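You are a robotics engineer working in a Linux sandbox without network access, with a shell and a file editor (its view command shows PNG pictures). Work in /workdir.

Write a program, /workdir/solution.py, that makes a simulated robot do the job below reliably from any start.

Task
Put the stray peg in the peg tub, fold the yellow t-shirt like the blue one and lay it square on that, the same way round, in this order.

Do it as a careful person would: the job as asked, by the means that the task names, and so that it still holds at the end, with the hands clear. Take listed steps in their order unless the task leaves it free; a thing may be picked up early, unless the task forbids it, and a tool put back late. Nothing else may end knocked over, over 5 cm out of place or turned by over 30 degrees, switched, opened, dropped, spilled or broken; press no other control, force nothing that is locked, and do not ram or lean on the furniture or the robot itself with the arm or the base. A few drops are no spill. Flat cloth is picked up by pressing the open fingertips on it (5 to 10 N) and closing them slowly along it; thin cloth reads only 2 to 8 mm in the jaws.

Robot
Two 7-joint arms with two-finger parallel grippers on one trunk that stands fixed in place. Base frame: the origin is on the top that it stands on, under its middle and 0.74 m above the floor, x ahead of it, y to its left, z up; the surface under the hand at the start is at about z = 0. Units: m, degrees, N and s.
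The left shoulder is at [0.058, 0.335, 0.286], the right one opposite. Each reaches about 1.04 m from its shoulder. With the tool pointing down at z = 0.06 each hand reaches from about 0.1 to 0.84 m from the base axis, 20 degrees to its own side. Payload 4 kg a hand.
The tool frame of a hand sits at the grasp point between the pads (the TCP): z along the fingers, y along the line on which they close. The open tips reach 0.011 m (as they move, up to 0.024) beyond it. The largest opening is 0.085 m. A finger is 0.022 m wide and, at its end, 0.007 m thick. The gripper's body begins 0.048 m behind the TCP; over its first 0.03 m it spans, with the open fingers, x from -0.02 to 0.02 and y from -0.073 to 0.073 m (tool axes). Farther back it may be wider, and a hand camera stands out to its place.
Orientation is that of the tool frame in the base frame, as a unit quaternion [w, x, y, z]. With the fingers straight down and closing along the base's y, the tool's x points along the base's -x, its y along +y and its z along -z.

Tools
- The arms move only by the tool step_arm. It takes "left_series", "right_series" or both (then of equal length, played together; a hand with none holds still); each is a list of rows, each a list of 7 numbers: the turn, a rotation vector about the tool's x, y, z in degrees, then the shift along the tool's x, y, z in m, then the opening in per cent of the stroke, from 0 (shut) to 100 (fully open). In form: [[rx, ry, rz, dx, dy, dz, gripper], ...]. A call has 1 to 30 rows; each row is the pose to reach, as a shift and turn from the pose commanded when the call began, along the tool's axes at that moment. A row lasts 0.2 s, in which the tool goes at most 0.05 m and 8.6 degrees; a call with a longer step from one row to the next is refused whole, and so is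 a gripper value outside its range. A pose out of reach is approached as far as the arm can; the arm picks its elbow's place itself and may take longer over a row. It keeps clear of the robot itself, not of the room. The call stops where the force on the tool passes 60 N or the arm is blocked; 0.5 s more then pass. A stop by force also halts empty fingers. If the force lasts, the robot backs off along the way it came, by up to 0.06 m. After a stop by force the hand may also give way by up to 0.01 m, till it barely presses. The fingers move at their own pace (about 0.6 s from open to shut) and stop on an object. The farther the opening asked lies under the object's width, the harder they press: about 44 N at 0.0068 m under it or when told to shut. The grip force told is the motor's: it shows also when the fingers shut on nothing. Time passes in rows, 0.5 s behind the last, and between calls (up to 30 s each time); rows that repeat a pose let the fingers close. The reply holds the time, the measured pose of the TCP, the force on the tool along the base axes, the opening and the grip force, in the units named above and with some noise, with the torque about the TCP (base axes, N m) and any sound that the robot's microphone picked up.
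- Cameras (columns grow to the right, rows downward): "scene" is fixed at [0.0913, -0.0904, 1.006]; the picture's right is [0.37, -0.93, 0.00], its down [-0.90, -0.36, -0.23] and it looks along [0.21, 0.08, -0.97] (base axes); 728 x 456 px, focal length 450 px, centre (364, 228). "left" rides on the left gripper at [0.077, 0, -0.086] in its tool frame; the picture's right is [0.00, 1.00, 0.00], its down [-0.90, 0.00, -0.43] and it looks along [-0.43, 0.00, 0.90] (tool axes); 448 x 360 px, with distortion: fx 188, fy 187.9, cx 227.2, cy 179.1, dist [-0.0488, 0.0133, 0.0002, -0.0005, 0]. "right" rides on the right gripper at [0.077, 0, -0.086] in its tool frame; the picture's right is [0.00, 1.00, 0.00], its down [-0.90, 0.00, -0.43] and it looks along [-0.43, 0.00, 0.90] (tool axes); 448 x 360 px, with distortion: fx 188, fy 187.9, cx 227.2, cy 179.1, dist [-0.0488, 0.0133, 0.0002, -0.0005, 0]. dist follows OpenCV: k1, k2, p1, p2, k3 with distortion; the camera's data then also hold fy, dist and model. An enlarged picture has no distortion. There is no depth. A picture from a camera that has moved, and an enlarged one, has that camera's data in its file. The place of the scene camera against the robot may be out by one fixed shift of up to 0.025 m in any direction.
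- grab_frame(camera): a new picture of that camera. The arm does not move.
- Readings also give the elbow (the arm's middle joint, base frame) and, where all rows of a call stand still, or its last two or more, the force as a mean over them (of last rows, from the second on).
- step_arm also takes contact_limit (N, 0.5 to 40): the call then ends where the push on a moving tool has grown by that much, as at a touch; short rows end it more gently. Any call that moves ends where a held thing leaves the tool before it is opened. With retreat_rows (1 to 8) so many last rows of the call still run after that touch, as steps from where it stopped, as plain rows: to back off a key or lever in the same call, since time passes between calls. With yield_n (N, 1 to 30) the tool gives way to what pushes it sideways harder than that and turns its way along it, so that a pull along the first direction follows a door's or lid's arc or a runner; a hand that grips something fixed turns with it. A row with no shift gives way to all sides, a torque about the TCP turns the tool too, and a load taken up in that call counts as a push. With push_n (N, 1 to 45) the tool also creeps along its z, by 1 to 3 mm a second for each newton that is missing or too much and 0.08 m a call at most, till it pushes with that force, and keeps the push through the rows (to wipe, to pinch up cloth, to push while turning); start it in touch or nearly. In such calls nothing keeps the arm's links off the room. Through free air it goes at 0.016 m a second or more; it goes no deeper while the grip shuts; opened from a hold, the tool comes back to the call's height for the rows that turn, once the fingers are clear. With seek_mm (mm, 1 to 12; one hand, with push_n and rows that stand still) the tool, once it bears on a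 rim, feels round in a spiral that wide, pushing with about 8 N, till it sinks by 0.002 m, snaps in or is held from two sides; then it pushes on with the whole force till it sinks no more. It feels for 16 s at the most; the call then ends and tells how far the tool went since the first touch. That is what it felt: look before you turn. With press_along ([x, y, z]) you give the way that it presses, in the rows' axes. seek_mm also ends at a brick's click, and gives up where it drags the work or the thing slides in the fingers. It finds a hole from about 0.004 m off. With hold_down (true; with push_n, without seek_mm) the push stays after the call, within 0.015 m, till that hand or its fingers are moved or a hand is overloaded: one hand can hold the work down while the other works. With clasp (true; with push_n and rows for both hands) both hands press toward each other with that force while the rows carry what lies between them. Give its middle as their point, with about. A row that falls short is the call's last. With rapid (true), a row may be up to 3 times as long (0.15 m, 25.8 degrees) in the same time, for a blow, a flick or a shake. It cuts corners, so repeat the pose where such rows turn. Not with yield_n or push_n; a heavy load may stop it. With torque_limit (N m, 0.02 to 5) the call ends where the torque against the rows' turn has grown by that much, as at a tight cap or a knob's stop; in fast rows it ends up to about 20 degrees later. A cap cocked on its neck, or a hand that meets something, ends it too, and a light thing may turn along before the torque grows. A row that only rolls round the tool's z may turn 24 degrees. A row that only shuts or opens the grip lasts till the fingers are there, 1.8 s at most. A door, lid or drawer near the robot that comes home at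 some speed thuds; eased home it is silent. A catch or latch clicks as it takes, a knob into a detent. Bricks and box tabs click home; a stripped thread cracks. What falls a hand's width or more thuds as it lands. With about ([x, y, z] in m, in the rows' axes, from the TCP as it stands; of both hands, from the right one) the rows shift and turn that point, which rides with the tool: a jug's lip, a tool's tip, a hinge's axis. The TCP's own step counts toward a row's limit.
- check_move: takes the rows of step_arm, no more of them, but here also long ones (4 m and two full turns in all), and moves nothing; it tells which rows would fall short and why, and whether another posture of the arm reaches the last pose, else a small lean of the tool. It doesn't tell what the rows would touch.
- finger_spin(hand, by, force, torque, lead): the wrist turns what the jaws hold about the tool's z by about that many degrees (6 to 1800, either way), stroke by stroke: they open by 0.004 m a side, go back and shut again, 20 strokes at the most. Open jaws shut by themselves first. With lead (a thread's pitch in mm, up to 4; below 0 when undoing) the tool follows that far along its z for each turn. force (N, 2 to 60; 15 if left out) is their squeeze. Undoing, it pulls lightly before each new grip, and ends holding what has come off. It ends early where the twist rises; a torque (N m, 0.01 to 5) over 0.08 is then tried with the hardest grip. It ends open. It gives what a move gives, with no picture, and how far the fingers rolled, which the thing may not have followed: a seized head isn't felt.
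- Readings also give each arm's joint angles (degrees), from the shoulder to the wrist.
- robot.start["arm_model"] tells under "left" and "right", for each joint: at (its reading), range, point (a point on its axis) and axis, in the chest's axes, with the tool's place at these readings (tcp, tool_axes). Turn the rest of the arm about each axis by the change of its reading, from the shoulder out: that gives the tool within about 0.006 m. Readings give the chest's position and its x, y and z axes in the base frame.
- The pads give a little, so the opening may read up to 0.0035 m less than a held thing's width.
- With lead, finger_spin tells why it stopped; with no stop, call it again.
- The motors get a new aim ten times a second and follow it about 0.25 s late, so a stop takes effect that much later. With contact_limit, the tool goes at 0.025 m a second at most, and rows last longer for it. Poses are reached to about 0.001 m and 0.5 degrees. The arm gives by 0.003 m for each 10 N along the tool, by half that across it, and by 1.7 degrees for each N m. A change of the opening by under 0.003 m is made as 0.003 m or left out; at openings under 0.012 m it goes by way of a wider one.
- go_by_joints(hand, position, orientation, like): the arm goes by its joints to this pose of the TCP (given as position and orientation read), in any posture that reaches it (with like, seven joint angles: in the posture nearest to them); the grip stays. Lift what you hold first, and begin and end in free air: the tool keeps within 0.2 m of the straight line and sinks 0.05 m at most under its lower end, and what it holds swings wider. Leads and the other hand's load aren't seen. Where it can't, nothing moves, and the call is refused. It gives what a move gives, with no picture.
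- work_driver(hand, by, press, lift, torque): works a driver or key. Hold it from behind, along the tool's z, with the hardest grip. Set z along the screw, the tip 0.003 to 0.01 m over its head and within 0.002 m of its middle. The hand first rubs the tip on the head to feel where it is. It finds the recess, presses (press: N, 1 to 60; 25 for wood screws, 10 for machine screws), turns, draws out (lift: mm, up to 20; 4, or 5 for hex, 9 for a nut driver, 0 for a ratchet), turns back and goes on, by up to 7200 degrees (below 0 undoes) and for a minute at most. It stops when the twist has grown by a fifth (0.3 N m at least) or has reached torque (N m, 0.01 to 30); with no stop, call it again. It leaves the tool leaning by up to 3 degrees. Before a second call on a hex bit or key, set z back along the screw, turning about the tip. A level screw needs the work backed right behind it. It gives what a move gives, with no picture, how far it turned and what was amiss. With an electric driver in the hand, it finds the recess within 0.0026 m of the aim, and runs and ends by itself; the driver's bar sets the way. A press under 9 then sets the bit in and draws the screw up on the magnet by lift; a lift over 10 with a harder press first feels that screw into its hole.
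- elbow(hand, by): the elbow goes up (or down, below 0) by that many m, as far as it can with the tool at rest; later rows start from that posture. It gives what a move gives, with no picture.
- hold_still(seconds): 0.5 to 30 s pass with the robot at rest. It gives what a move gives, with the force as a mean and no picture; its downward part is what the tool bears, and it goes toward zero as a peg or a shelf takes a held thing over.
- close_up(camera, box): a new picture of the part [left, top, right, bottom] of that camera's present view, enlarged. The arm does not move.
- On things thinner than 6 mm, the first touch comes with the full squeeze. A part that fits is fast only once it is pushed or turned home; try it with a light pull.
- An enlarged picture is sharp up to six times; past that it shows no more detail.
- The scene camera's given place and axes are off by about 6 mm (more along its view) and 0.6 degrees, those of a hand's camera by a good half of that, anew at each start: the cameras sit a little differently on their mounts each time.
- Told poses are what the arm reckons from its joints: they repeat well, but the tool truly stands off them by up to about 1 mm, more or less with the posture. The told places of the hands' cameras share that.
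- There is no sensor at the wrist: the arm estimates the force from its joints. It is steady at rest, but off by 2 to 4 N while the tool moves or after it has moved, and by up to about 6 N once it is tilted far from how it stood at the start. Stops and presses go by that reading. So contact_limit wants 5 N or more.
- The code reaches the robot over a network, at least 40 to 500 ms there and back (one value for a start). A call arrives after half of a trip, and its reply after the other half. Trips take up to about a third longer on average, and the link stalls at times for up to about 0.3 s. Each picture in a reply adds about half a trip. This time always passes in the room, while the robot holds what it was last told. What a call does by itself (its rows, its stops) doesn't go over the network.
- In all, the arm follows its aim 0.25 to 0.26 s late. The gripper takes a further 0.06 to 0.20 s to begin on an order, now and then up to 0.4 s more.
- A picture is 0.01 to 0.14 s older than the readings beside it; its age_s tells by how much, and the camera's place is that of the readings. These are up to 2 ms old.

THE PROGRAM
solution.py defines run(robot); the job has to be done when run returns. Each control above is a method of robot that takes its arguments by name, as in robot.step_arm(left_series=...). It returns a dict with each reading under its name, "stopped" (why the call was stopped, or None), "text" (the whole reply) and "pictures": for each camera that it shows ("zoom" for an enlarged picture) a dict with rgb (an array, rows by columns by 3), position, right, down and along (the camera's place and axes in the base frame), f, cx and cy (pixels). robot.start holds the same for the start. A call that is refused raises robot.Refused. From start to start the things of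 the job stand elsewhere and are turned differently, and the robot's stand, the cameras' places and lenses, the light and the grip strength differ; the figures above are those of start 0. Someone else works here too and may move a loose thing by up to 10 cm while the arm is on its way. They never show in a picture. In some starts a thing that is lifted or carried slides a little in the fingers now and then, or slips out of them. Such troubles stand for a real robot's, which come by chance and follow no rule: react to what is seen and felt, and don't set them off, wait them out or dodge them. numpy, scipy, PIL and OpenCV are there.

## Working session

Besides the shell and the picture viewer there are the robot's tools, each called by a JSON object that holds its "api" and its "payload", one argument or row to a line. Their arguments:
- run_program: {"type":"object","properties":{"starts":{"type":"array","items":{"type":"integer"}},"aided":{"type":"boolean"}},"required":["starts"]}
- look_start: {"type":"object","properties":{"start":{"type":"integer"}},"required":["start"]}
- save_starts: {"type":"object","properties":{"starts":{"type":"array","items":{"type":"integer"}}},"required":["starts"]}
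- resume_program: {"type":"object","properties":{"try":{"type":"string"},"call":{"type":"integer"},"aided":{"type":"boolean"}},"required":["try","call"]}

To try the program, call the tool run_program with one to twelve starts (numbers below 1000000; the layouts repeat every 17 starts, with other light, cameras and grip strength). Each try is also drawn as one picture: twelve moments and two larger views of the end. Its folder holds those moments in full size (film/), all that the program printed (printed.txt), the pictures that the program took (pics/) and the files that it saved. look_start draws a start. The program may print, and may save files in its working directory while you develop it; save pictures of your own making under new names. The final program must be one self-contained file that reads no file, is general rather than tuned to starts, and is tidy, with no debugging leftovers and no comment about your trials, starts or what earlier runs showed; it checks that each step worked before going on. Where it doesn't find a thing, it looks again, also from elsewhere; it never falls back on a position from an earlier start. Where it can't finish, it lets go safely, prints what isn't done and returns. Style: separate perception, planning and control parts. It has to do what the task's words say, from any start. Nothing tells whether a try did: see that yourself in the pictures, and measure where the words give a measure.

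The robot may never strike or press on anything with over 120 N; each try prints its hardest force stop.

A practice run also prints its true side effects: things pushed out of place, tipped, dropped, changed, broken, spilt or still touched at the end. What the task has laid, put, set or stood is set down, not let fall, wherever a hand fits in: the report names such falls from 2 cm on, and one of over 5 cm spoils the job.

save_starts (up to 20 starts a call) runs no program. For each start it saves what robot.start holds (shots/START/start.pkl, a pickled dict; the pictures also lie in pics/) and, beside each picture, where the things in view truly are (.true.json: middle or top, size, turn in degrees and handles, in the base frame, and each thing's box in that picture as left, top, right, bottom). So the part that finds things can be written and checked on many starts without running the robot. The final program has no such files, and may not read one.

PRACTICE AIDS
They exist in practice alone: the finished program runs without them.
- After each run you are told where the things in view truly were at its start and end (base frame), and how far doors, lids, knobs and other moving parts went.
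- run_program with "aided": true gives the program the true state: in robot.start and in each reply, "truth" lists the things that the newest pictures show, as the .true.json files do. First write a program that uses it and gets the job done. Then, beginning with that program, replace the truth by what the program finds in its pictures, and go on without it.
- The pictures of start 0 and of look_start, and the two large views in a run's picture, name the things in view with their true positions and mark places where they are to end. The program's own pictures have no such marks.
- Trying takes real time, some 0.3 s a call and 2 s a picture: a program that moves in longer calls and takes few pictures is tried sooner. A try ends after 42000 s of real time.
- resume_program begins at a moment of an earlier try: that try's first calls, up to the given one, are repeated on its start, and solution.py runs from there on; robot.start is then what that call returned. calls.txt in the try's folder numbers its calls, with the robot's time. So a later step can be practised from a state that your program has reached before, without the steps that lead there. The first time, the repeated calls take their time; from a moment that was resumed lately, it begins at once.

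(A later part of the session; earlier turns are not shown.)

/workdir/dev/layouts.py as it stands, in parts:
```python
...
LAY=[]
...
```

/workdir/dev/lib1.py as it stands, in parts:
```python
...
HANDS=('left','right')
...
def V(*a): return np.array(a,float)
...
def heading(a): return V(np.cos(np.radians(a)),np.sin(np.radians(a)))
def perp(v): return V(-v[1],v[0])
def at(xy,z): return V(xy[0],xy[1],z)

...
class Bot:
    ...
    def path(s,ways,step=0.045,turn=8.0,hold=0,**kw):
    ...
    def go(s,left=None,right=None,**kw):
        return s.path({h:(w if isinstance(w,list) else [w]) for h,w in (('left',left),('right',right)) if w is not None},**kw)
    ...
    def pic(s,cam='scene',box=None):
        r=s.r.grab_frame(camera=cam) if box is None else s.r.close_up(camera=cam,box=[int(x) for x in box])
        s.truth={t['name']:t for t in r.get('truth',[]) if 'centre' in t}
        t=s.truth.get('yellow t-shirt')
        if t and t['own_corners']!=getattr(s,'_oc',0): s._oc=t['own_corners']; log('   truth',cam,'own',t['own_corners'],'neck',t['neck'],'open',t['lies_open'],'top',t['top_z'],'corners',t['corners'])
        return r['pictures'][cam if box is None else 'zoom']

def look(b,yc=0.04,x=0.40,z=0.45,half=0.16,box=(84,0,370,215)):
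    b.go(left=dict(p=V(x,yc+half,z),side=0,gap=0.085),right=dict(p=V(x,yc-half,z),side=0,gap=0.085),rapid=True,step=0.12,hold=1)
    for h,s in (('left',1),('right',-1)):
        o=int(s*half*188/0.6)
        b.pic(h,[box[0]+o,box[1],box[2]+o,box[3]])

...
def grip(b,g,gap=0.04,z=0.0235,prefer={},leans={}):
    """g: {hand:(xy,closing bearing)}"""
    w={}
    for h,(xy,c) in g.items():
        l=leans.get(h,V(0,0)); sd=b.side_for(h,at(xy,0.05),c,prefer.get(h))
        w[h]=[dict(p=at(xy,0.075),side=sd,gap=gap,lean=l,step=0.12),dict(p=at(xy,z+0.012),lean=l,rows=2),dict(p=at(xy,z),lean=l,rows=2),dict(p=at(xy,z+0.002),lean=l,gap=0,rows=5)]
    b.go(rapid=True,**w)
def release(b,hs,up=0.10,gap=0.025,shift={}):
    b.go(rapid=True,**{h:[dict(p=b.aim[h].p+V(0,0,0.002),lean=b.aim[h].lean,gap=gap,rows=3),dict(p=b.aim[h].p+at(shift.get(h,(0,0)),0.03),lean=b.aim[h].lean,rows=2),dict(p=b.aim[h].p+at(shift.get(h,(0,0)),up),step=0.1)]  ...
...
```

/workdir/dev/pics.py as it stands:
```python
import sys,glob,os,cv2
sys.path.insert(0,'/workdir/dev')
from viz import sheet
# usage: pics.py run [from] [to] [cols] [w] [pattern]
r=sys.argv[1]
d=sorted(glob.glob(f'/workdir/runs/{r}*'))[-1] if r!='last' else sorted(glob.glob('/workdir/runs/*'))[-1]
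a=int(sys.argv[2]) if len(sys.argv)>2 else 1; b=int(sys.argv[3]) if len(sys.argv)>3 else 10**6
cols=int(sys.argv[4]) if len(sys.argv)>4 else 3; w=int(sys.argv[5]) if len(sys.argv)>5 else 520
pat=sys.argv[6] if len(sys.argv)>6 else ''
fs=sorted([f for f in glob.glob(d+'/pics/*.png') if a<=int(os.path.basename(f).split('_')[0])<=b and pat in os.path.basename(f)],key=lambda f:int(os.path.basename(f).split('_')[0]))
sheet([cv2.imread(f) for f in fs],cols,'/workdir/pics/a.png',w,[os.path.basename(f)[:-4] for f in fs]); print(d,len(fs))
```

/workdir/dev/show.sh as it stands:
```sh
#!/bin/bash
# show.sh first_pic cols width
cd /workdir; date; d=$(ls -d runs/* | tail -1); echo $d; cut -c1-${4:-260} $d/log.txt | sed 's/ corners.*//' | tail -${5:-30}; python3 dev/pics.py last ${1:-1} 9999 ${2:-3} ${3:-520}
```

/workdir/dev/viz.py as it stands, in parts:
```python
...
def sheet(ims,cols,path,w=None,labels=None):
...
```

```bash
cd /workdir; bash dev/show.sh 1 4 400 330
```

```text
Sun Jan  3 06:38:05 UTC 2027
runs/017_start10
[190.0 43s]  | l [0.542 0.096 0.028] d[ 0.9 -0.5  3. ] g3.5 F[0.2, 0.2, 5.1] el[0.3  0.09 0.54] | r [ 0.538 -0.063  0.029] d[-0.7  1.9  3.1] g4.0 F[-0.3, 1.0, 8.5] el[ 0.38 -0.23  0.55]
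   truth left own [[0.205, -0.037, 0.008], [0.189, 0.043, 0.027], [0.444, 0.057, 0.005], [0.448, -0.064, 0.006]] neck [0.563, 0.017, 0.015] open 0.47 top 0.038
[193.5 82s]  | l [0.301 0.096 0.471] d[-0.1 -0.5  0.6] g3.5 F[1.2, -0.8, -2.0] el[0.07 0.3  0.71] | r [ 0.299 -0.065  0.47 ] d[-0.3  0.4  0.5] g4.0 F[0.9, 0.1, 0.2] el[ 0.04 -0.34  0.71]
   truth scene own [[0.228, 0.032, 0.111], [0.211, 0.096, 0.081], [0.298, 0.06, 0.347], [0.307, -0.047, 0.369]] neck [0.329, 0.022, 0.452] open 0.13 top 0.475
check {'stopped': None, 'text': 'every row is in reach', 'every row is in reach': ''}
[196.8 114s]  | l [0.24  0.505 0.471] d[ 0.1 -0.8  1.1] g3.5 F[1.4, 0.4, -1.3] el[-0.03  0.55  0.63] | r [0.223 0.345 0.47 ] d[-0.2  0.3  0.5] g4.0 F[1.2, -0.4, 0.4] el[ 0.2  -0.15  0.64]
   truth scene own [[0.128, 0.372, 0.118], [0.182, 0.529, 0.076], [0.237, 0.469, 0.347], [0.236, 0.385, 0.381]] neck [0.262, 0.426, 0.455] open 0.13 top 0.479
[200.7 153s]  | l [0.473 0.481 0.257] d[-0.7  0.5  1.6] g3.5 F[0.2, 0.3, -1.0] el[0.17 0.56 0.62] | r [0.456 0.321 0.254] d[-0.8  0.8 -0.5] g4.0 F[-1.5, 0.3, 0.0] el[ 0.34 -0.13  0.53]
   truth scene own [[0.186, 0.404, 0.046], [0.215, 0.523, 0.014], [0.434, 0.452, 0.136], [0.442, 0.355, 0.161]] neck [0.492, 0.401, 0.235] open 0.37 top 0.26
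[204.6 204s]  | l [0.23  0.506 0.087] d[ 0.1 -0.3  1.7] g3.5 F[1.2, 0.2, 0.8] el[0.01 0.6  0.6 ] | r [0.212 0.346 0.085] d[-1.4  0.3  0.2] g4.0 F[0.4, 0.9, 0.5] el[ 0.24 -0.05  0.55]
[207.6 232s]  | l [0.22  0.508 0.186] d[-0.4  0.1  0.6] g25.5 F[-0.5, -0.3, 0.7] el[-0.06  0.53  0.63] | r [0.209 0.316 0.186] d[-0.9 -0.   0.7] g24.8 F[0.0, -0.8, 0.8] el[0.17 0.01 0.52]
[209.6 233s]  | l [0.38  0.5   0.301] d[-0.1 -0.3  0.7] g25.5 F[2.1, 0.6, 0.8] el[0.07 0.53 0.66] | r [0.379 0.152 0.3  ] d[-1.3  2.1 -0.4] g24.8 F[0.8, 0.9, 0.9] el[ 0.23 -0.13  0.61]
[212.5 235s]  | l [0.38  0.43  0.451] d[ 0.3 -0.3  0.6] g84.8 F[-1.1, 1.3, 1.5] el[0.14 0.57 0.62] | r [0.38 0.11 0.45] d[ 0.3 -0.  -0.4] g85.3 F[-0.5, 0.4, -0.5] el[ 0.16 -0.13  0.64]
   truth left own [[0.184, 0.408, 0.044], [0.212, 0.506, 0.014], [0.318, 0.468, 0.067], [0.27, 0.395, 0.088]] neck [0.196, 0.437, 0.058] open 0.26 top 0.101
/workdir/runs/017_start10 10
```

View /workdir/pics/a.png

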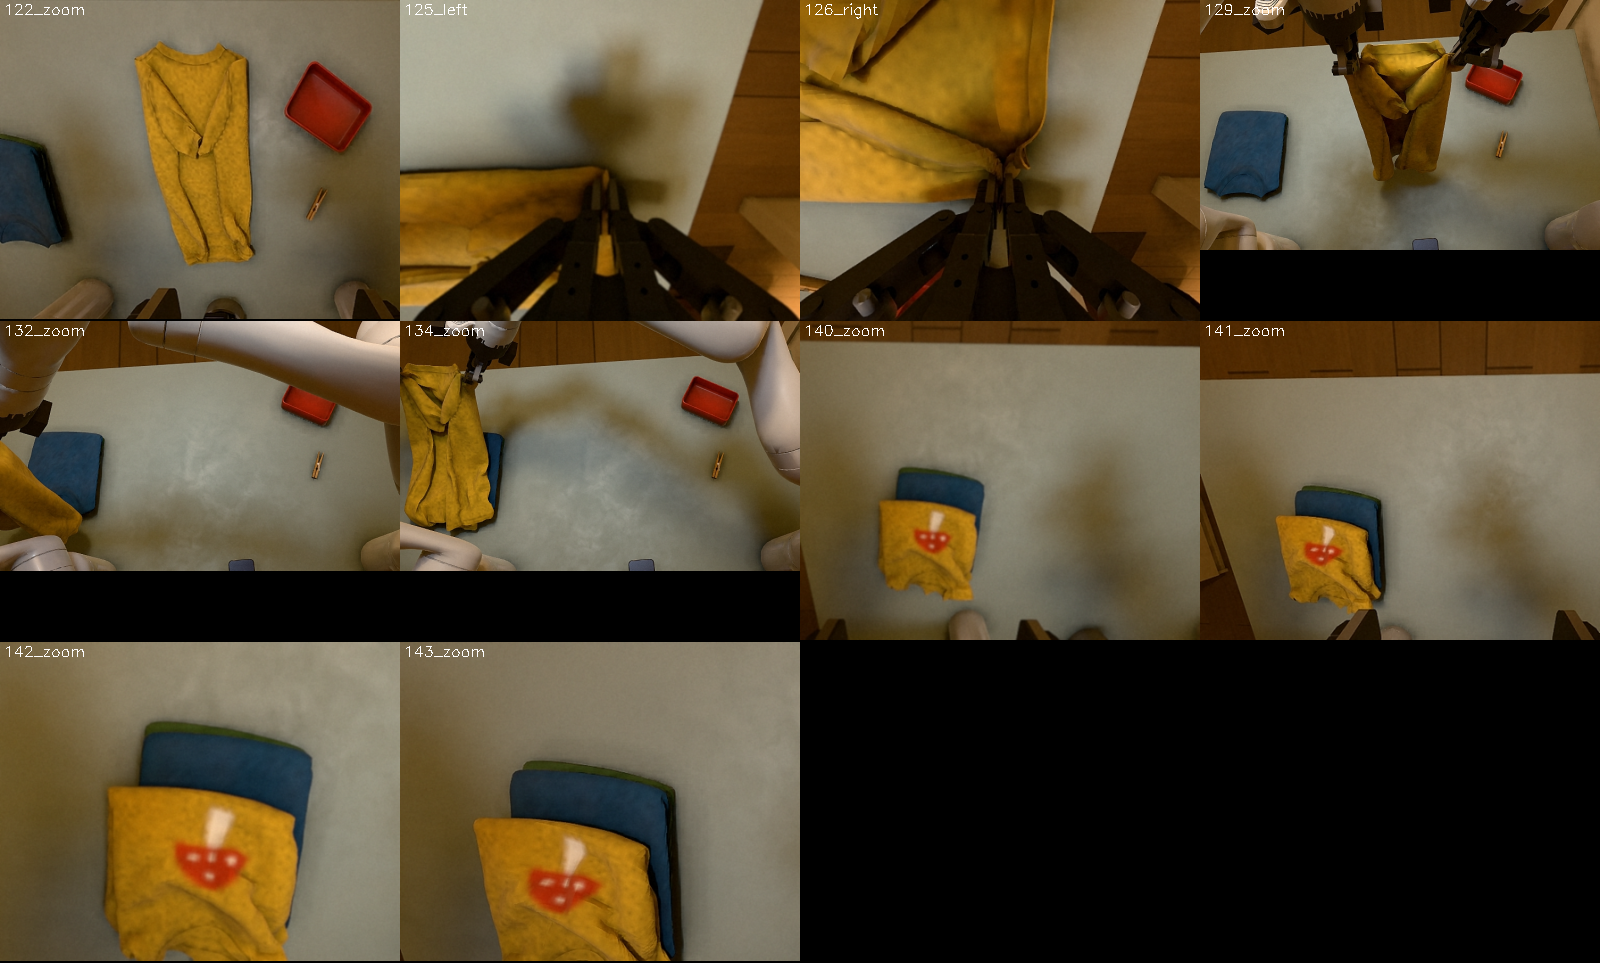

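```bash
cd /workdir; cat > dev/e7.py <<'EOF'
def run(robot):
    b=Bot(robot)
    A={'left':V(0.368,0.099),'right':V(0.366,-0.059)}
    grip(b,{'left':(A['left'],0),'right':(A['right'],0)},prefer={'left':90,'right':90},gap=0.05)
    b.pic('left'); b.pic('right')
    if min(map(b.gap,HANDS))<0.001: return
    ax=heading(-6); n=perp(ax); P=V(0.316,0.416); w=0.081
    b.go(**{h:[dict(p=at(A[h]+V(0.03,0),0.12)),dict(p=at(A[h]+V(0.12,0),0.23)),dict(p=at(A[h]+V(0.1,0.02),0.30))] for h in HANDS}); b.pic('scene',[180,20,500,300])
    def ways(pts,**k):
        return {h:[dict(p=at(P+ax*s+n*w*sg,z),side=84,want=(0,0) if h=='left' else heading(100)*l,**k) for s,z,l in pts] for h,sg in (('left',1),('right',-1))}
    W=ways([(-0.10,0.30,22)]); b.go(**W,hold=4); b.pic('scene',[0,60,330,380])
    b.go(**ways([(-0.09,0.26,22),(-0.02,0.21,22),(0.08,0.11,22),(0.11,0.08,22)],step=0.03))
    release(b,HANDS,gap=0.025,shift={'left':ax*0.01,'right':ax*0.01-n*0.02})
    b.go(left=dict(p=V(0.38,0.5,0.3)),right=dict(p=V(0.38,0.15,0.3)),rapid=True,step=0.12)
    look(b,yc=0.27,x=0.38)
    b.pic('left',[150,80,300,200]); b.pic('right',[60,80,210,200])
EOF
cat dev/lib1.py dev/e7.py > solution.py
```

```text
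(no output)
```

{"api": "resume_program", "payload": {
  "try": "015_start10",
  "call": 96,
  "aided": true
}}

```text
start 10: the program ran to its end; ended at 226 s after 16 calls; force stops 0; side effects: none; picture: runs/018_start10/film.png
truly, at the start (base frame, m): stray peg middle [0.327, -0.015, 0.005], turned 157.0 degrees; peg tub top [0.473, -0.218, 0.004], turned 59.0 degrees; yellow t-shirt middle [0.465, 0.177, 0.022], its own corners (two of the hem, then the upper outer ends) [[0.515, 0.192, 0.005], [0.498, 0.18, 0.002], [0.419, 0.227, 0.001], [0.562, 0.114, 0.001]], the middle of its top edge [0.425, 0.125, 0.002], 23% lying open; peg tub middle [0.473, -0.218, 0.02], turned 59.0 degrees; folded blue t-shirt middle [0.316, 0.416, 0.031], turned 84.0 degrees; folded green t-shirt middle [0.318, 0.43, 0.01], turned 81.0 degrees
truly, at the end (base frame, m): stray peg middle [0.299, -0.217, 0.005], turned 157.0 degrees; peg tub top [0.473, -0.218, 0.004], turned 59.0 degrees; yellow t-shirt middle [0.355, 0.42, 0.057], its own corners (two of the hem, then the upper outer ends) [[0.262, 0.363, 0.054], [0.286, 0.488, 0.046], [0.366, 0.445, 0.068], [0.309, 0.372, 0.074]], the middle of its top edge [0.248, 0.433, 0.043], 28% lying open; folded blue t-shirt middle [0.316, 0.416, 0.031], turned 84.0 degrees; folded green t-shirt middle [0.318, 0.43, 0.01], turned 81.0 degrees
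```

```bash
cd /workdir; bash dev/show.sh 1 5 380 330
```

```text
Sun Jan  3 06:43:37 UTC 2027
runs/018_start10
[208.2 109s]  | l [0.372 0.097 0.032] d[ 3.8 -2.2  6.3] g7.3 F[0.6, -0.5, 14.0] el[0.21 0.12 0.61] | r [ 0.368 -0.057  0.031] d[2.2 1.7 5.2] g7.5 F[0.6, 0.6, 13.0] el[ 0.29 -0.2   0.61]
   truth left own [[0.541, -0.03, 0.015], [0.541, 0.054, 0.008], [0.409, 0.058, 0.005], [0.411, -0.06, 0.005]] neck [0.539, 0.015, 0.002] open 0.26 top 0.041
[211.0 140s]  | l [0.468 0.119 0.302] d[0.1 0.3 1.8] g6.5 F[0.0, -0.5, -0.8] el[0.17 0.19 0.67] | r [ 0.466 -0.039  0.3  ] d[ 0.3 -0.   0.2] g6.7 F[0.4, 0.2, 0.3] el[ 0.25 -0.26  0.66]
   truth scene own [[0.491, -0.032, 0.09], [0.487, 0.097, 0.102], [0.456, 0.081, 0.212], [0.45, -0.017, 0.162]] neck [0.454, 0.043, 0.082] open 0.09 top 0.299
[214.7 174s]  | l [0.225 0.505 0.299] d[-0.2 -1.5 -1. ] g6.5 F[1.1, -0.1, 1.0] el[-0.09  0.48  0.65] | r [0.209 0.346 0.3  ] d[ 0.9  0.3 -0.4] g6.7 F[0.4, 0.4, -0.1] el[ 0.2  -0.08  0.6 ]
   truth scene own [[0.228, 0.365, 0.09], [0.238, 0.485, 0.099], [0.203, 0.467, 0.207], [0.193, 0.376, 0.167]] neck [0.2, 0.424, 0.087] open 0.1 top 0.299
[218.0 211s]  | l [0.435 0.484 0.081] d[ 0.9 -1.4  1.2] g6.5 F[2.0, 1.0, 1.2] el[0.21 0.57 0.59] | r [0.418 0.324 0.079] d[ 1.6 -0.4 -0.6] g7.3 F[-1.5, 0.7, 3.4] el[ 0.33 -0.07  0.47]
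[220.6 234s]  | l [0.444 0.483 0.181] d[ 0.1 -1.1  0.6] g24.5 F[0.9, 1.0, -0.2] el[0.17 0.55 0.63] | r [0.425 0.302 0.179] d[ 0.5 -0.8 -0.7] g24.8 F[-0.4, -0.1, 0.8] el[ 0.26 -0.03  0.5 ]
[222.4 237s]  | l [0.38  0.5   0.301] d[0.  0.  0.8] g24.5 F[1.8, 0.9, -0.8] el[0.07 0.49 0.68] | r [0.38  0.15  0.299] d[-0.1 -0.4 -1.3] g24.8 F[-0.4, 0.7, 1.1] el[ 0.23 -0.13  0.61]
[225.3 238s]  | l [0.379 0.43  0.45 ] d[-0.8  0.3  0.3] g85.3 F[0.6, -1.2, -0.8] el[0.11 0.55 0.64] | r [0.381 0.11  0.45 ] d[ 0.8 -0.3 -0.3] g84.8 F[0.2, 0.8, -0.4] el[ 0.16 -0.13  0.64]
   truth left own [[0.262, 0.363, 0.054], [0.286, 0.488, 0.046], [0.366, 0.445, 0.068], [0.309, 0.372, 0.074]] neck [0.248, 0.433, 0.043] open 0.28 top 0.082
/workdir/runs/018_start10 9
```

View /workdir/pics/a.png

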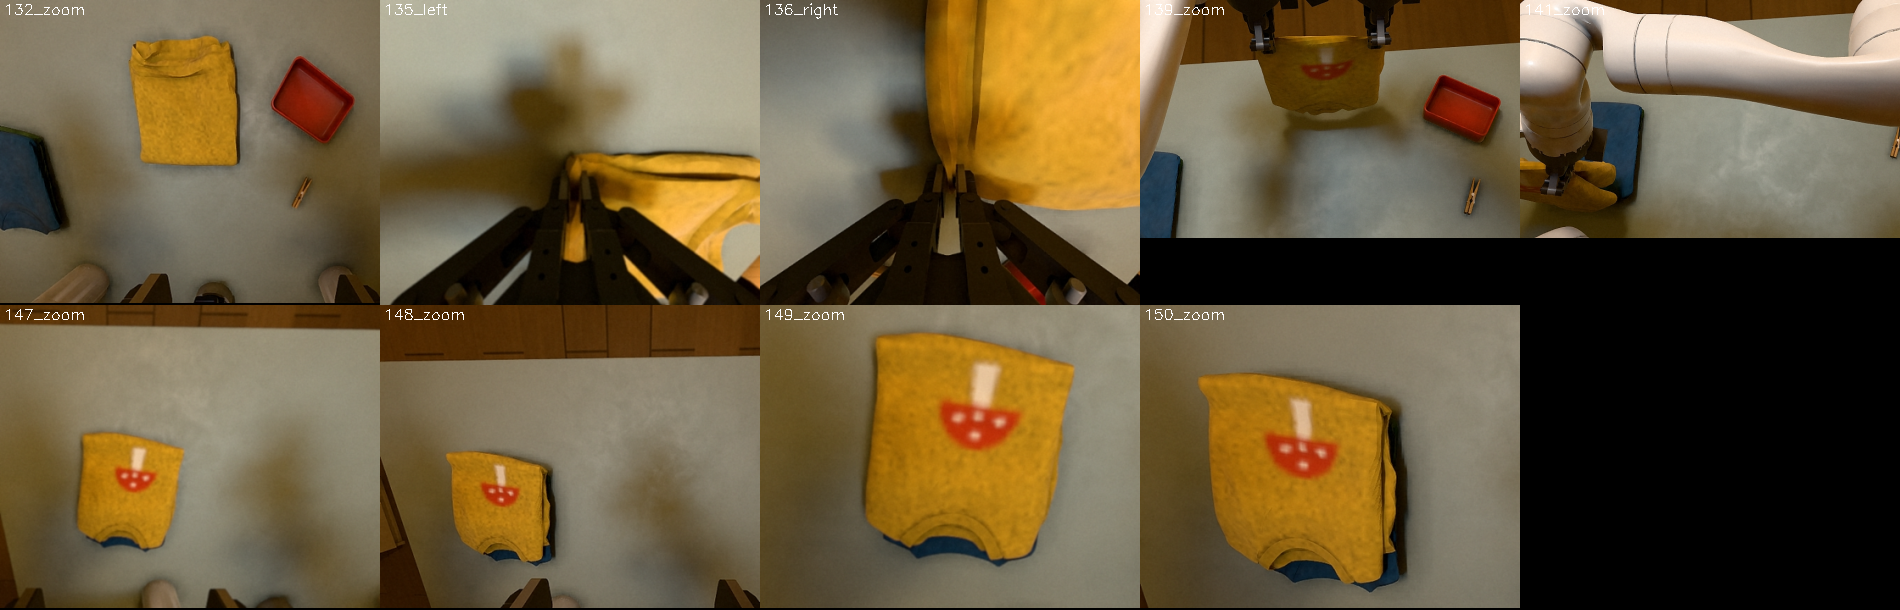

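```bash
cd /workdir; grep -n "contact_limit" dev/e*.py | head; python3 - <<'EOF'
import json,sys
sys.path.insert(0,'dev')
from layouts import LAY
import numpy as np
for i in range(17):
    th={}
    for c in ['scene','left','right']:
        for t in json.load(open(f'shots/{i}/pics/000_{c}.true.json'))['things']:
            if 'centre' in t: th.setdefault(t['name'],t)
    p=th['stray peg']; y=th['yellow t-shirt']
    print(i,'X',LAY[i]['X'],'pile',LAY[i]['pile'],'tub',LAY[i]['tub'],'peg',p['centre'][:2],p['yaw'],'dR %.2f'%np.hypot(p['centre'][0]-.06,p['centre'][1]+.335),'heap',y['centre'][:2])
EOF
python3 - <<'EOF'
import cv2,sys
sys.path.insert(0,'/workdir/dev')
from viz import sheet
a=cv2.imread('/workdir/runs/009_start10/pics/069_right.png')[190:320,130:270]; b=cv2.imread('/workdir/runs/009_start10/pics/068_left.png')[190:320,220:360]
c=cv2.imread('/workdir/shots/7/pics/000_scene.png')[200:456,230:500]
d=cv2.imread('/workdir/runs/018_start10/film.png')
sheet([cv2.convertScaleAbs(x,alpha=1.8) for x in (a,b,c)],3,'/workdir/pics/a.png',420)
cv2.imwrite('/workdir/pics/b.png',cv2.resize(d,None,fx=0.7,fy=0.7,interpolation=cv2.INTER_AREA)); print(d.shape)
EOF
```

```text
0 X 0.59 pile ([0.257, 0.454], 88.0) tub ([0.484, -0.132], 73.0) peg [0.174, -0.027] 8.0 dR 0.33 heap [0.357, 0.125]
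1 X 0.58 pile ([0.307, 0.48], 62.0) tub ([0.473, -0.133], 80.0) peg [0.318, -0.033] -45.0 dR 0.40 heap [0.33, 0.151]
2 X 0.58 pile ([0.283, 0.395], 105.0) tub ([0.451, -0.191], 109.0) peg [0.154, -0.113] -50.0 dR 0.24 heap [0.387, 0.171]
3 X 0.52 pile ([0.363, 0.488], 84.0) tub ([0.424, -0.144], 62.0) peg [0.191, -0.005] -140.0 dR 0.36 heap [0.331, 0.186]
4 X 0.59 pile ([0.275, 0.555], 75) tub ([0.491, -0.126], 93.0) peg [0.272, -0.082] 164.0 dR 0.33 heap [0.312, 0.137]
5 X 0.62 pile ([0.443, 0.5], 72.0) tub ([0.477, -0.192], 79.0) peg [0.254, -0.136] -48.0 dR 0.28 heap [0.481, 0.109]
6 X 0.66 pile ([0.37, 0.526], 102.0) tub ([0.451, -0.142], 42.0) peg [0.223, -0.012] 88.0 dR 0.36 heap [0.434, 0.157]
7 X 0.48 pile ([0.312, 0.512], 87.0) tub ([0.327, -0.102], 55.0) peg [0.114, -0.088] -159.0 dR 0.25 heap [0.331, 0.202]
8 X 0.64 pile ([0.4, 0.362], 84.0) tub ([0.469, -0.197], 91.0) peg [0.335, -0.024] 78.0 dR 0.42 heap [0.465, 0.144]
9 X 0.57 pile ([0.31, 0.526], 75.0) tub ([0.472, -0.08], 55.0) peg [0.228, -0.028] 23.0 dR 0.35 heap [0.365, 0.178]
10 X 0.62 pile ([0.316, 0.416], 84.0) tub ([0.473, -0.218], 59.0) peg [0.327, -0.015] 157.0 dR 0.42 heap [0.465, 0.177]
11 X 0.53 pile ([0.324, 0.459], 118.0) tub ([0.346, -0.099], -102.0) peg [0.104, -0.005] -100.0 dR 0.33 heap [0.315, 0.164]
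12 X 0.65 pile ([0.44, 0.259], 108.0) tub ([0.538, -0.273], 118.0) peg [0.337, -0.089] 159.0 dR 0.37 heap [0.424, 0.048]
13 X 0.64 pile ([0.335, 0.415], 80) tub ([0.406, -0.301], 75.0) peg [0.368, -0.135] 58.0 dR 0.37 heap [0.422, 0.146]
14 X 0.54 pile ([0.305, 0.532], 61.0) tub ([0.454, -0.102], 77.0) peg [0.267, 0.063] 72.0 dR 0.45 heap [0.401, 0.154]
15 X 0.62 pile ([0.365, 0.26], 115) tub ([0.486, -0.406], 90.0) peg [0.281, -0.307] 38.0 dR 0.22 heap [0.376, -0.072]
16 X 0.59 pile ([0.394, 0.489], 110.0) tub ([0.39, -0.185], 95.0) peg [0.293, -0.005] -109.0 dR 0.40 heap [0.357, 0.214]
(1000, 1280, 3)
```

View /workdir/pics/a.png

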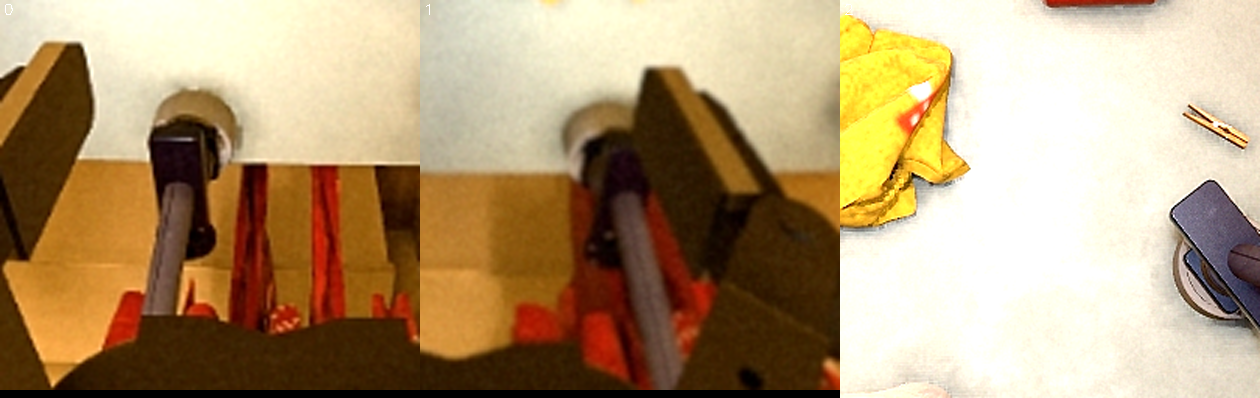

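View /workdir/pics/b.png

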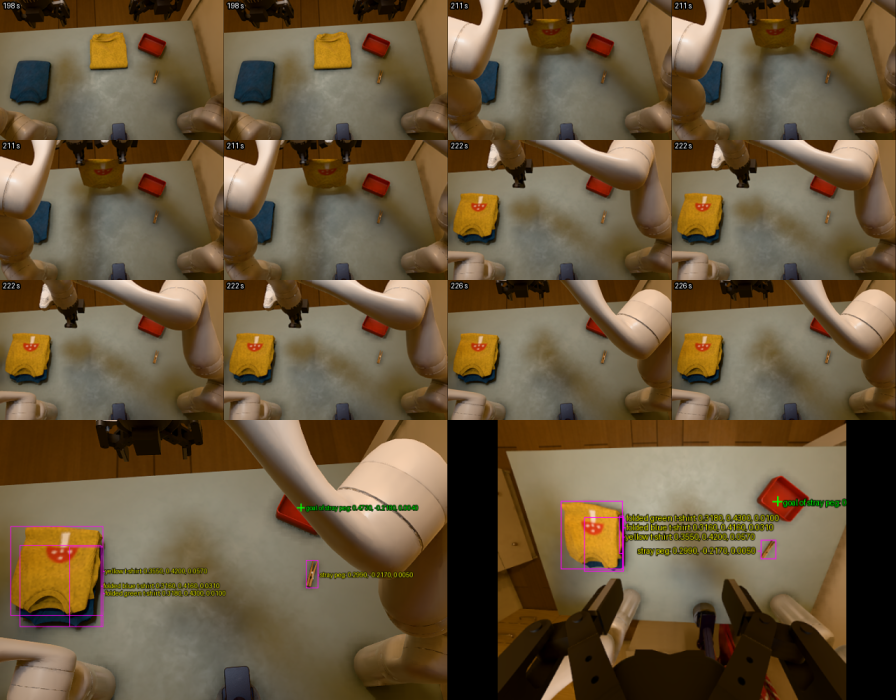

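```bash
cd /workdir; ls; ls dev runs; cat dev/lib1.py
```

```text
dev
pics
runs
shots
solution.py
start0
dev:
e1.py
e2.py
e3.py
e4.py
e5.py
e6.py
e7.py
kin.py
layouts.py
lib0.py
lib1.py
log.txt
pics.py
show.sh
st1.py
tv.py
viz.py

runs:
002_start0
003_start0
004_start0
004_start10
004_start6
004_start9
005_start10
006_start10
007_start10
008_start10
009_start10
010_start10
011_start10
012_start10
013_start10
014_start10
015_start10
016_start10
017_start10
018_start10
import numpy as np, cv2, time
_T0=time.time()
from scipy.spatial.transform import Rotation as Rot

HANDS=('left','right')
OTHER={'left':'right','right':'left'}
SHOULDER={'left':np.array([0.06,0.335,0.286]),'right':np.array([0.06,-0.335,0.286])}
UPPER_ARM,FOREARM,HAND_LENGTH=0.421,0.314,0.31
STROKE=0.085
_log=open('log.txt','w')
def log(*a): print(*a,file=_log,flush=True)
def V(*a): return np.array(a,float)
def unit(v): return np.asarray(v,float)/max(np.linalg.norm(v),1e-9)
def wrap(a): return (a+180)%360-180
def bearing(v): return float(np.degrees(np.arctan2(v[1],v[0])))
def heading(a): return V(np.cos(np.radians(a)),np.sin(np.radians(a)))
def perp(v): return V(-v[1],v[0])
def at(xy,z): return V(xy[0],xy[1],z)

def tool_rotation(side,lean):
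    return Rot.from_rotvec([lean[1],-lean[0],0],degrees=True)*Rot.from_euler('z',side,degrees=True)*Rot.from_euler('x',180,degrees=True)
def lean_axes(leans):
    a=np.radians(np.linalg.norm(leans,axis=-1,keepdims=True))
    return np.concatenate([np.radians(leans)*np.sinc(a/np.pi),-np.cos(a)],-1)
def arm_strain(hand,p,leans):
    z=lean_axes(np.atleast_2d(leans)); d=p-HAND_LENGTH*z-SHOULDER[hand]
    D=np.linalg.norm(d,axis=1,keepdims=True); u=d/D
    a=np.arccos(np.clip((UPPER_ARM**2+D*D-FOREARM**2)/(2*UPPER_ARM*D),-1,1))
    up=V(0,0,1)-u[:,2:]*u; up/=np.linalg.norm(up,axis=1,keepdims=True)+1e-9
    e=UPPER_ARM*(np.cos(a)*u+np.sin(a)*up); f=d-e; f/=np.linalg.norm(f,axis=1,keepdims=True)
    bend=np.degrees(np.arccos(np.clip((f*z).sum(1),-1,1))); D=D[:,0]
    over=lambda x:np.maximum(x,0)
    e=e+SHOULDER[hand]
    wall=over(-0.37-e[:,1]) if hand=='right' else 0
    return (over(0.27-D)+over(D-0.71)+over(-0.08-e[:,0])+wall)*200+over(bend-106)+over(22-bend)
_G=np.stack(np.meshgrid(np.arange(-66,67,3.),np.arange(-66,67,3.)),-1).reshape(-1,2); _G=_G[np.linalg.norm(_G,axis=1)<=66]
def easy_lean(hand,p,want=(0,0)):
    want=np.array(want,float)
    if arm_strain(hand,p,want)[0]==0: return want
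    return _G[np.argmin(arm_strain(hand,p,_G)*20+np.linalg.norm(_G-want,axis=1))]

class Pose:
    def __init__(s,p,side,lean,gap): s.p,s.side,s.lean,s.gap=np.array(p,float),float(side),np.array(lean,float),gap
    @property
    def R(s): return tool_rotation(s.side,s.lean)
    def mix(s,o,t): return Pose(s.p+(o.p-s.p)*t,s.side+(o.side-s.side)*t,s.lean+(o.lean-s.lean)*t,o.gap)

class Bot:
    def __init__(s,robot):
        s.r=robot; s.st=robot.start
        s.st=robot.hold_still(seconds=0.5)
        s.aim={h:s.measured(h,s.gap(h) if s.gap(h)>0.015 else 0) for h in HANDS}
    def pos(s,h): return np.array(s.st[h+'_position'])
    def gap(s,h): return s.st[h+'_finger_gap']
    def force(s,h): return np.array(s.st[h+'_contact_force'])
    def arm_bearing(s,h,p,lean): return bearing(p-HAND_LENGTH*lean_axes(np.array(lean,float))-SHOULDER[h])
    def measured(s,h,gap):
        q=s.st[h+'_orientation']; R=Rot.from_quat([q[1],q[2],q[3],q[0]])
        z=R.apply([0,0,1.]); lean=unit(z[:2])*np.degrees(np.arccos(np.clip(-z[2],-1,1)))
        side=bearing((Rot.from_rotvec([lean[1],-lean[0],0],degrees=True).inv()*R).apply([1.,0,0]))
        j7=s.st[h+'_joint angles'][6]; guess=s.arm_bearing(h,s.pos(h),lean)+(-j7 if h=='left' else j7)
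        return Pose(s.pos(h),guess+wrap(side-guess),lean,gap)
    def side_for(s,h,p,closing,prefer=None,lean=(0,0)):
        b=s.arm_bearing(h,p,lean); c=[b+wrap(closing+k-b) for k in (90,-90)]
        ok=[x for x in c if abs(x-b)<150]
        if prefer is None: prefer=s.aim[h].side
        return min(ok,key=lambda x:abs(x-prefer))
    def note(s,tag='',hs=HANDS):
        st=s.st
        extra=[l for l in st['text'].split('\n') if not l.startswith(('time','left_','right_','chest','left joints','right joints','stops so'))]
        log(f"[{st['time']:.1f} {time.time()-_T0:.0f}s] {tag}",*[f"| {h[0]} {np.round(s.pos(h),3)} d{np.round((s.pos(h)-s.aim[h].p)*1000,1)} g{s.gap(h)*1000:.1f} F{st[h+'_contact_force']} el{np.round(st[h+'_elbow'],2)}" for h in hs],*(['\n    >>',extra,[st[h+'_joint angles'] for h in hs]] if extra else []))
    def series(s,rows):
        out={}
        for h,rs in rows.items():
            p0,R0=s.aim[h].p,s.aim[h].R.inv()
            out[h+'_series']=[[*map(float,(R0*q.R).as_rotvec(degrees=True)),*map(float,R0.apply(q.p-p0)),float(min(100,100*q.gap/STROKE))] for q in rs]
        return out
    def play(s,rows,**kw):
        n=len(next(iter(rows.values())))
        for a in range(0,n,30):
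            part={h:rs[a:a+30] for h,rs in rows.items()}
            s.st=s.r.step_arm(**s.series(part),**kw)
            short=bool(s.st['stopped']) or 'out of reach' in s.st['text']
            for h,rs in part.items(): s.aim[h]=s.measured(h,rs[-1].gap) if short else rs[-1]
            s.note(hs=list(rows))
            if short: return False
        return True
    def poses(s,ways):
        out={}
        for h,ws in ways.items():
            c=s.aim[h]; out[h]=[]
            for w in ws:
                p=np.array(w.get('p',c.p),float)
                lean=w['lean'] if 'lean' in w else easy_lean(h,p,w.get('want',(0,0))) if 'p' in w else c.lean
                c=Pose(p,w.get('side',c.side),lean,w.get('gap',c.gap)); out[h].append(c)
        return out
    def check(s,left=None,right=None):
        r=s.r.check_move(**s.series(s.poses({h:w for h,w in (('left',left),('right',right)) if w is not None})))
        log('check',{k:v for k,v in r.items() if k not in ('pictures','truth')})
    def path(s,ways,step=0.045,turn=8.0,hold=0,**kw):
        cur={h:s.aim[h] for h in ways}; rows={h:[] for h in ways}; P=s.poses(ways)
        if kw.get('rapid'): turn*=3
        for i in range(len(next(iter(ways.values())))):
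            n=1
            for h in ways:
                w=ways[h][i]; c=cur[h]; q=P[h][i]
                n=max(n,w.get('rows',1),int(np.ceil(np.linalg.norm(q.p-c.p)/w.get('step',step))),int(np.ceil(np.hypot(q.side-c.side,np.linalg.norm(q.lean-c.lean))*1.05/turn)))
            for h in ways:
                for k in range(1,n+1):
                    q=cur[h].mix(P[h][i],k/n)
                    if ways[h][i].get('slow'): q.gap=cur[h].gap+(q.gap-cur[h].gap)*k/n
                    rows[h].append(q)
                cur[h]=P[h][i]
        for h in ways: rows[h]+=[rows[h][-1]]*hold
        return s.play(rows,**kw)
    def go(s,left=None,right=None,**kw):
        return s.path({h:(w if isinstance(w,list) else [w]) for h,w in (('left',left),('right',right)) if w is not None},**kw)
    def pinch(s,g,z=0.0235,sweep=0.0):
        """g: {hand:(xy,inward)}"""
        ways={}
        for h,(xy,n) in g.items():
            l=n*3.0; e=xy+n*sweep
            ways[h]=[dict(p=at(xy,z+0.012),lean=l),dict(p=at(xy,z),lean=l,rows=2)]
            ways[h]+=[dict(p=at(e,z+0.001),lean=l,gap=0,rows=5,slow=True),dict(lean=l)] if sweep else [dict(lean=l,gap=0)]
        s.go(**ways)
    def hover(s,g,gap=0.04,z=0.09,prefer={}):
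        s.go(**{h:dict(p=at(xy,z),side=s.side_for(h,at(xy,z),bearing(n),prefer.get(h)),gap=gap) for h,(xy,n) in g.items()},rapid=True,step=0.12)
    def pic(s,cam='scene',box=None):
        r=s.r.grab_frame(camera=cam) if box is None else s.r.close_up(camera=cam,box=[int(x) for x in box])
        s.truth={t['name']:t for t in r.get('truth',[]) if 'centre' in t}
        t=s.truth.get('yellow t-shirt')
        if t and t['own_corners']!=getattr(s,'_oc',0): s._oc=t['own_corners']; log('   truth',cam,'own',t['own_corners'],'neck',t['neck'],'open',t['lies_open'],'top',t['top_z'],'corners',t['corners'])
        return r['pictures'][cam if box is None else 'zoom']

def look(b,yc=0.04,x=0.40,z=0.45,half=0.16,box=(84,0,370,215)):
    b.go(left=dict(p=V(x,yc+half,z),side=0,gap=0.085),right=dict(p=V(x,yc-half,z),side=0,gap=0.085),rapid=True,step=0.12,hold=1)
    for h,s in (('left',1),('right',-1)):
        o=int(s*half*188/0.6)
        b.pic(h,[box[0]+o,box[1],box[2]+o,box[3]])

def qpinch(b,g,z=0.0235,n=5):
    b.go(**{h:[dict(p=at(xy,z+0.012),lean=l),dict(p=at(xy,z),lean=l,rows=2),dict(p=at(xy,z+0.002),lean=l,gap=0,rows=n)] for h,(xy,l) in g.items()})
def grip(b,g,gap=0.04,z=0.0235,prefer={},leans={}):
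    """g: {hand:(xy,closing bearing)}"""
    w={}
    for h,(xy,c) in g.items():
        l=leans.get(h,V(0,0)); sd=b.side_for(h,at(xy,0.05),c,prefer.get(h))
        w[h]=[dict(p=at(xy,0.075),side=sd,gap=gap,lean=l,step=0.12),dict(p=at(xy,z+0.012),lean=l,rows=2),dict(p=at(xy,z),lean=l,rows=2),dict(p=at(xy,z+0.002),lean=l,gap=0,rows=5)]
    b.go(rapid=True,**w)
def release(b,hs,up=0.10,gap=0.025,shift={}):
    b.go(rapid=True,**{h:[dict(p=b.aim[h].p+V(0,0,0.002),lean=b.aim[h].lean,gap=gap,rows=3),dict(p=b.aim[h].p+at(shift.get(h,(0,0)),0.03),lean=b.aim[h].lean,rows=2),dict(p=b.aim[h].p+at(shift.get(h,(0,0)),up),step=0.1)] for h in hs})
def arc(a,c,top,end=0.035,n=5,over=0.0):
    out=[]
    for t in np.linspace(0,1,n+1)[1:]:
        s=(1-np.cos(np.pi*t))/2*0.5+t*0.5
        out.append(dict(p=at(a+(c-a)*s,0.0255+(end-0.0255)*t+top*np.sin(np.pi*t)),step=0.03))
    return out
```

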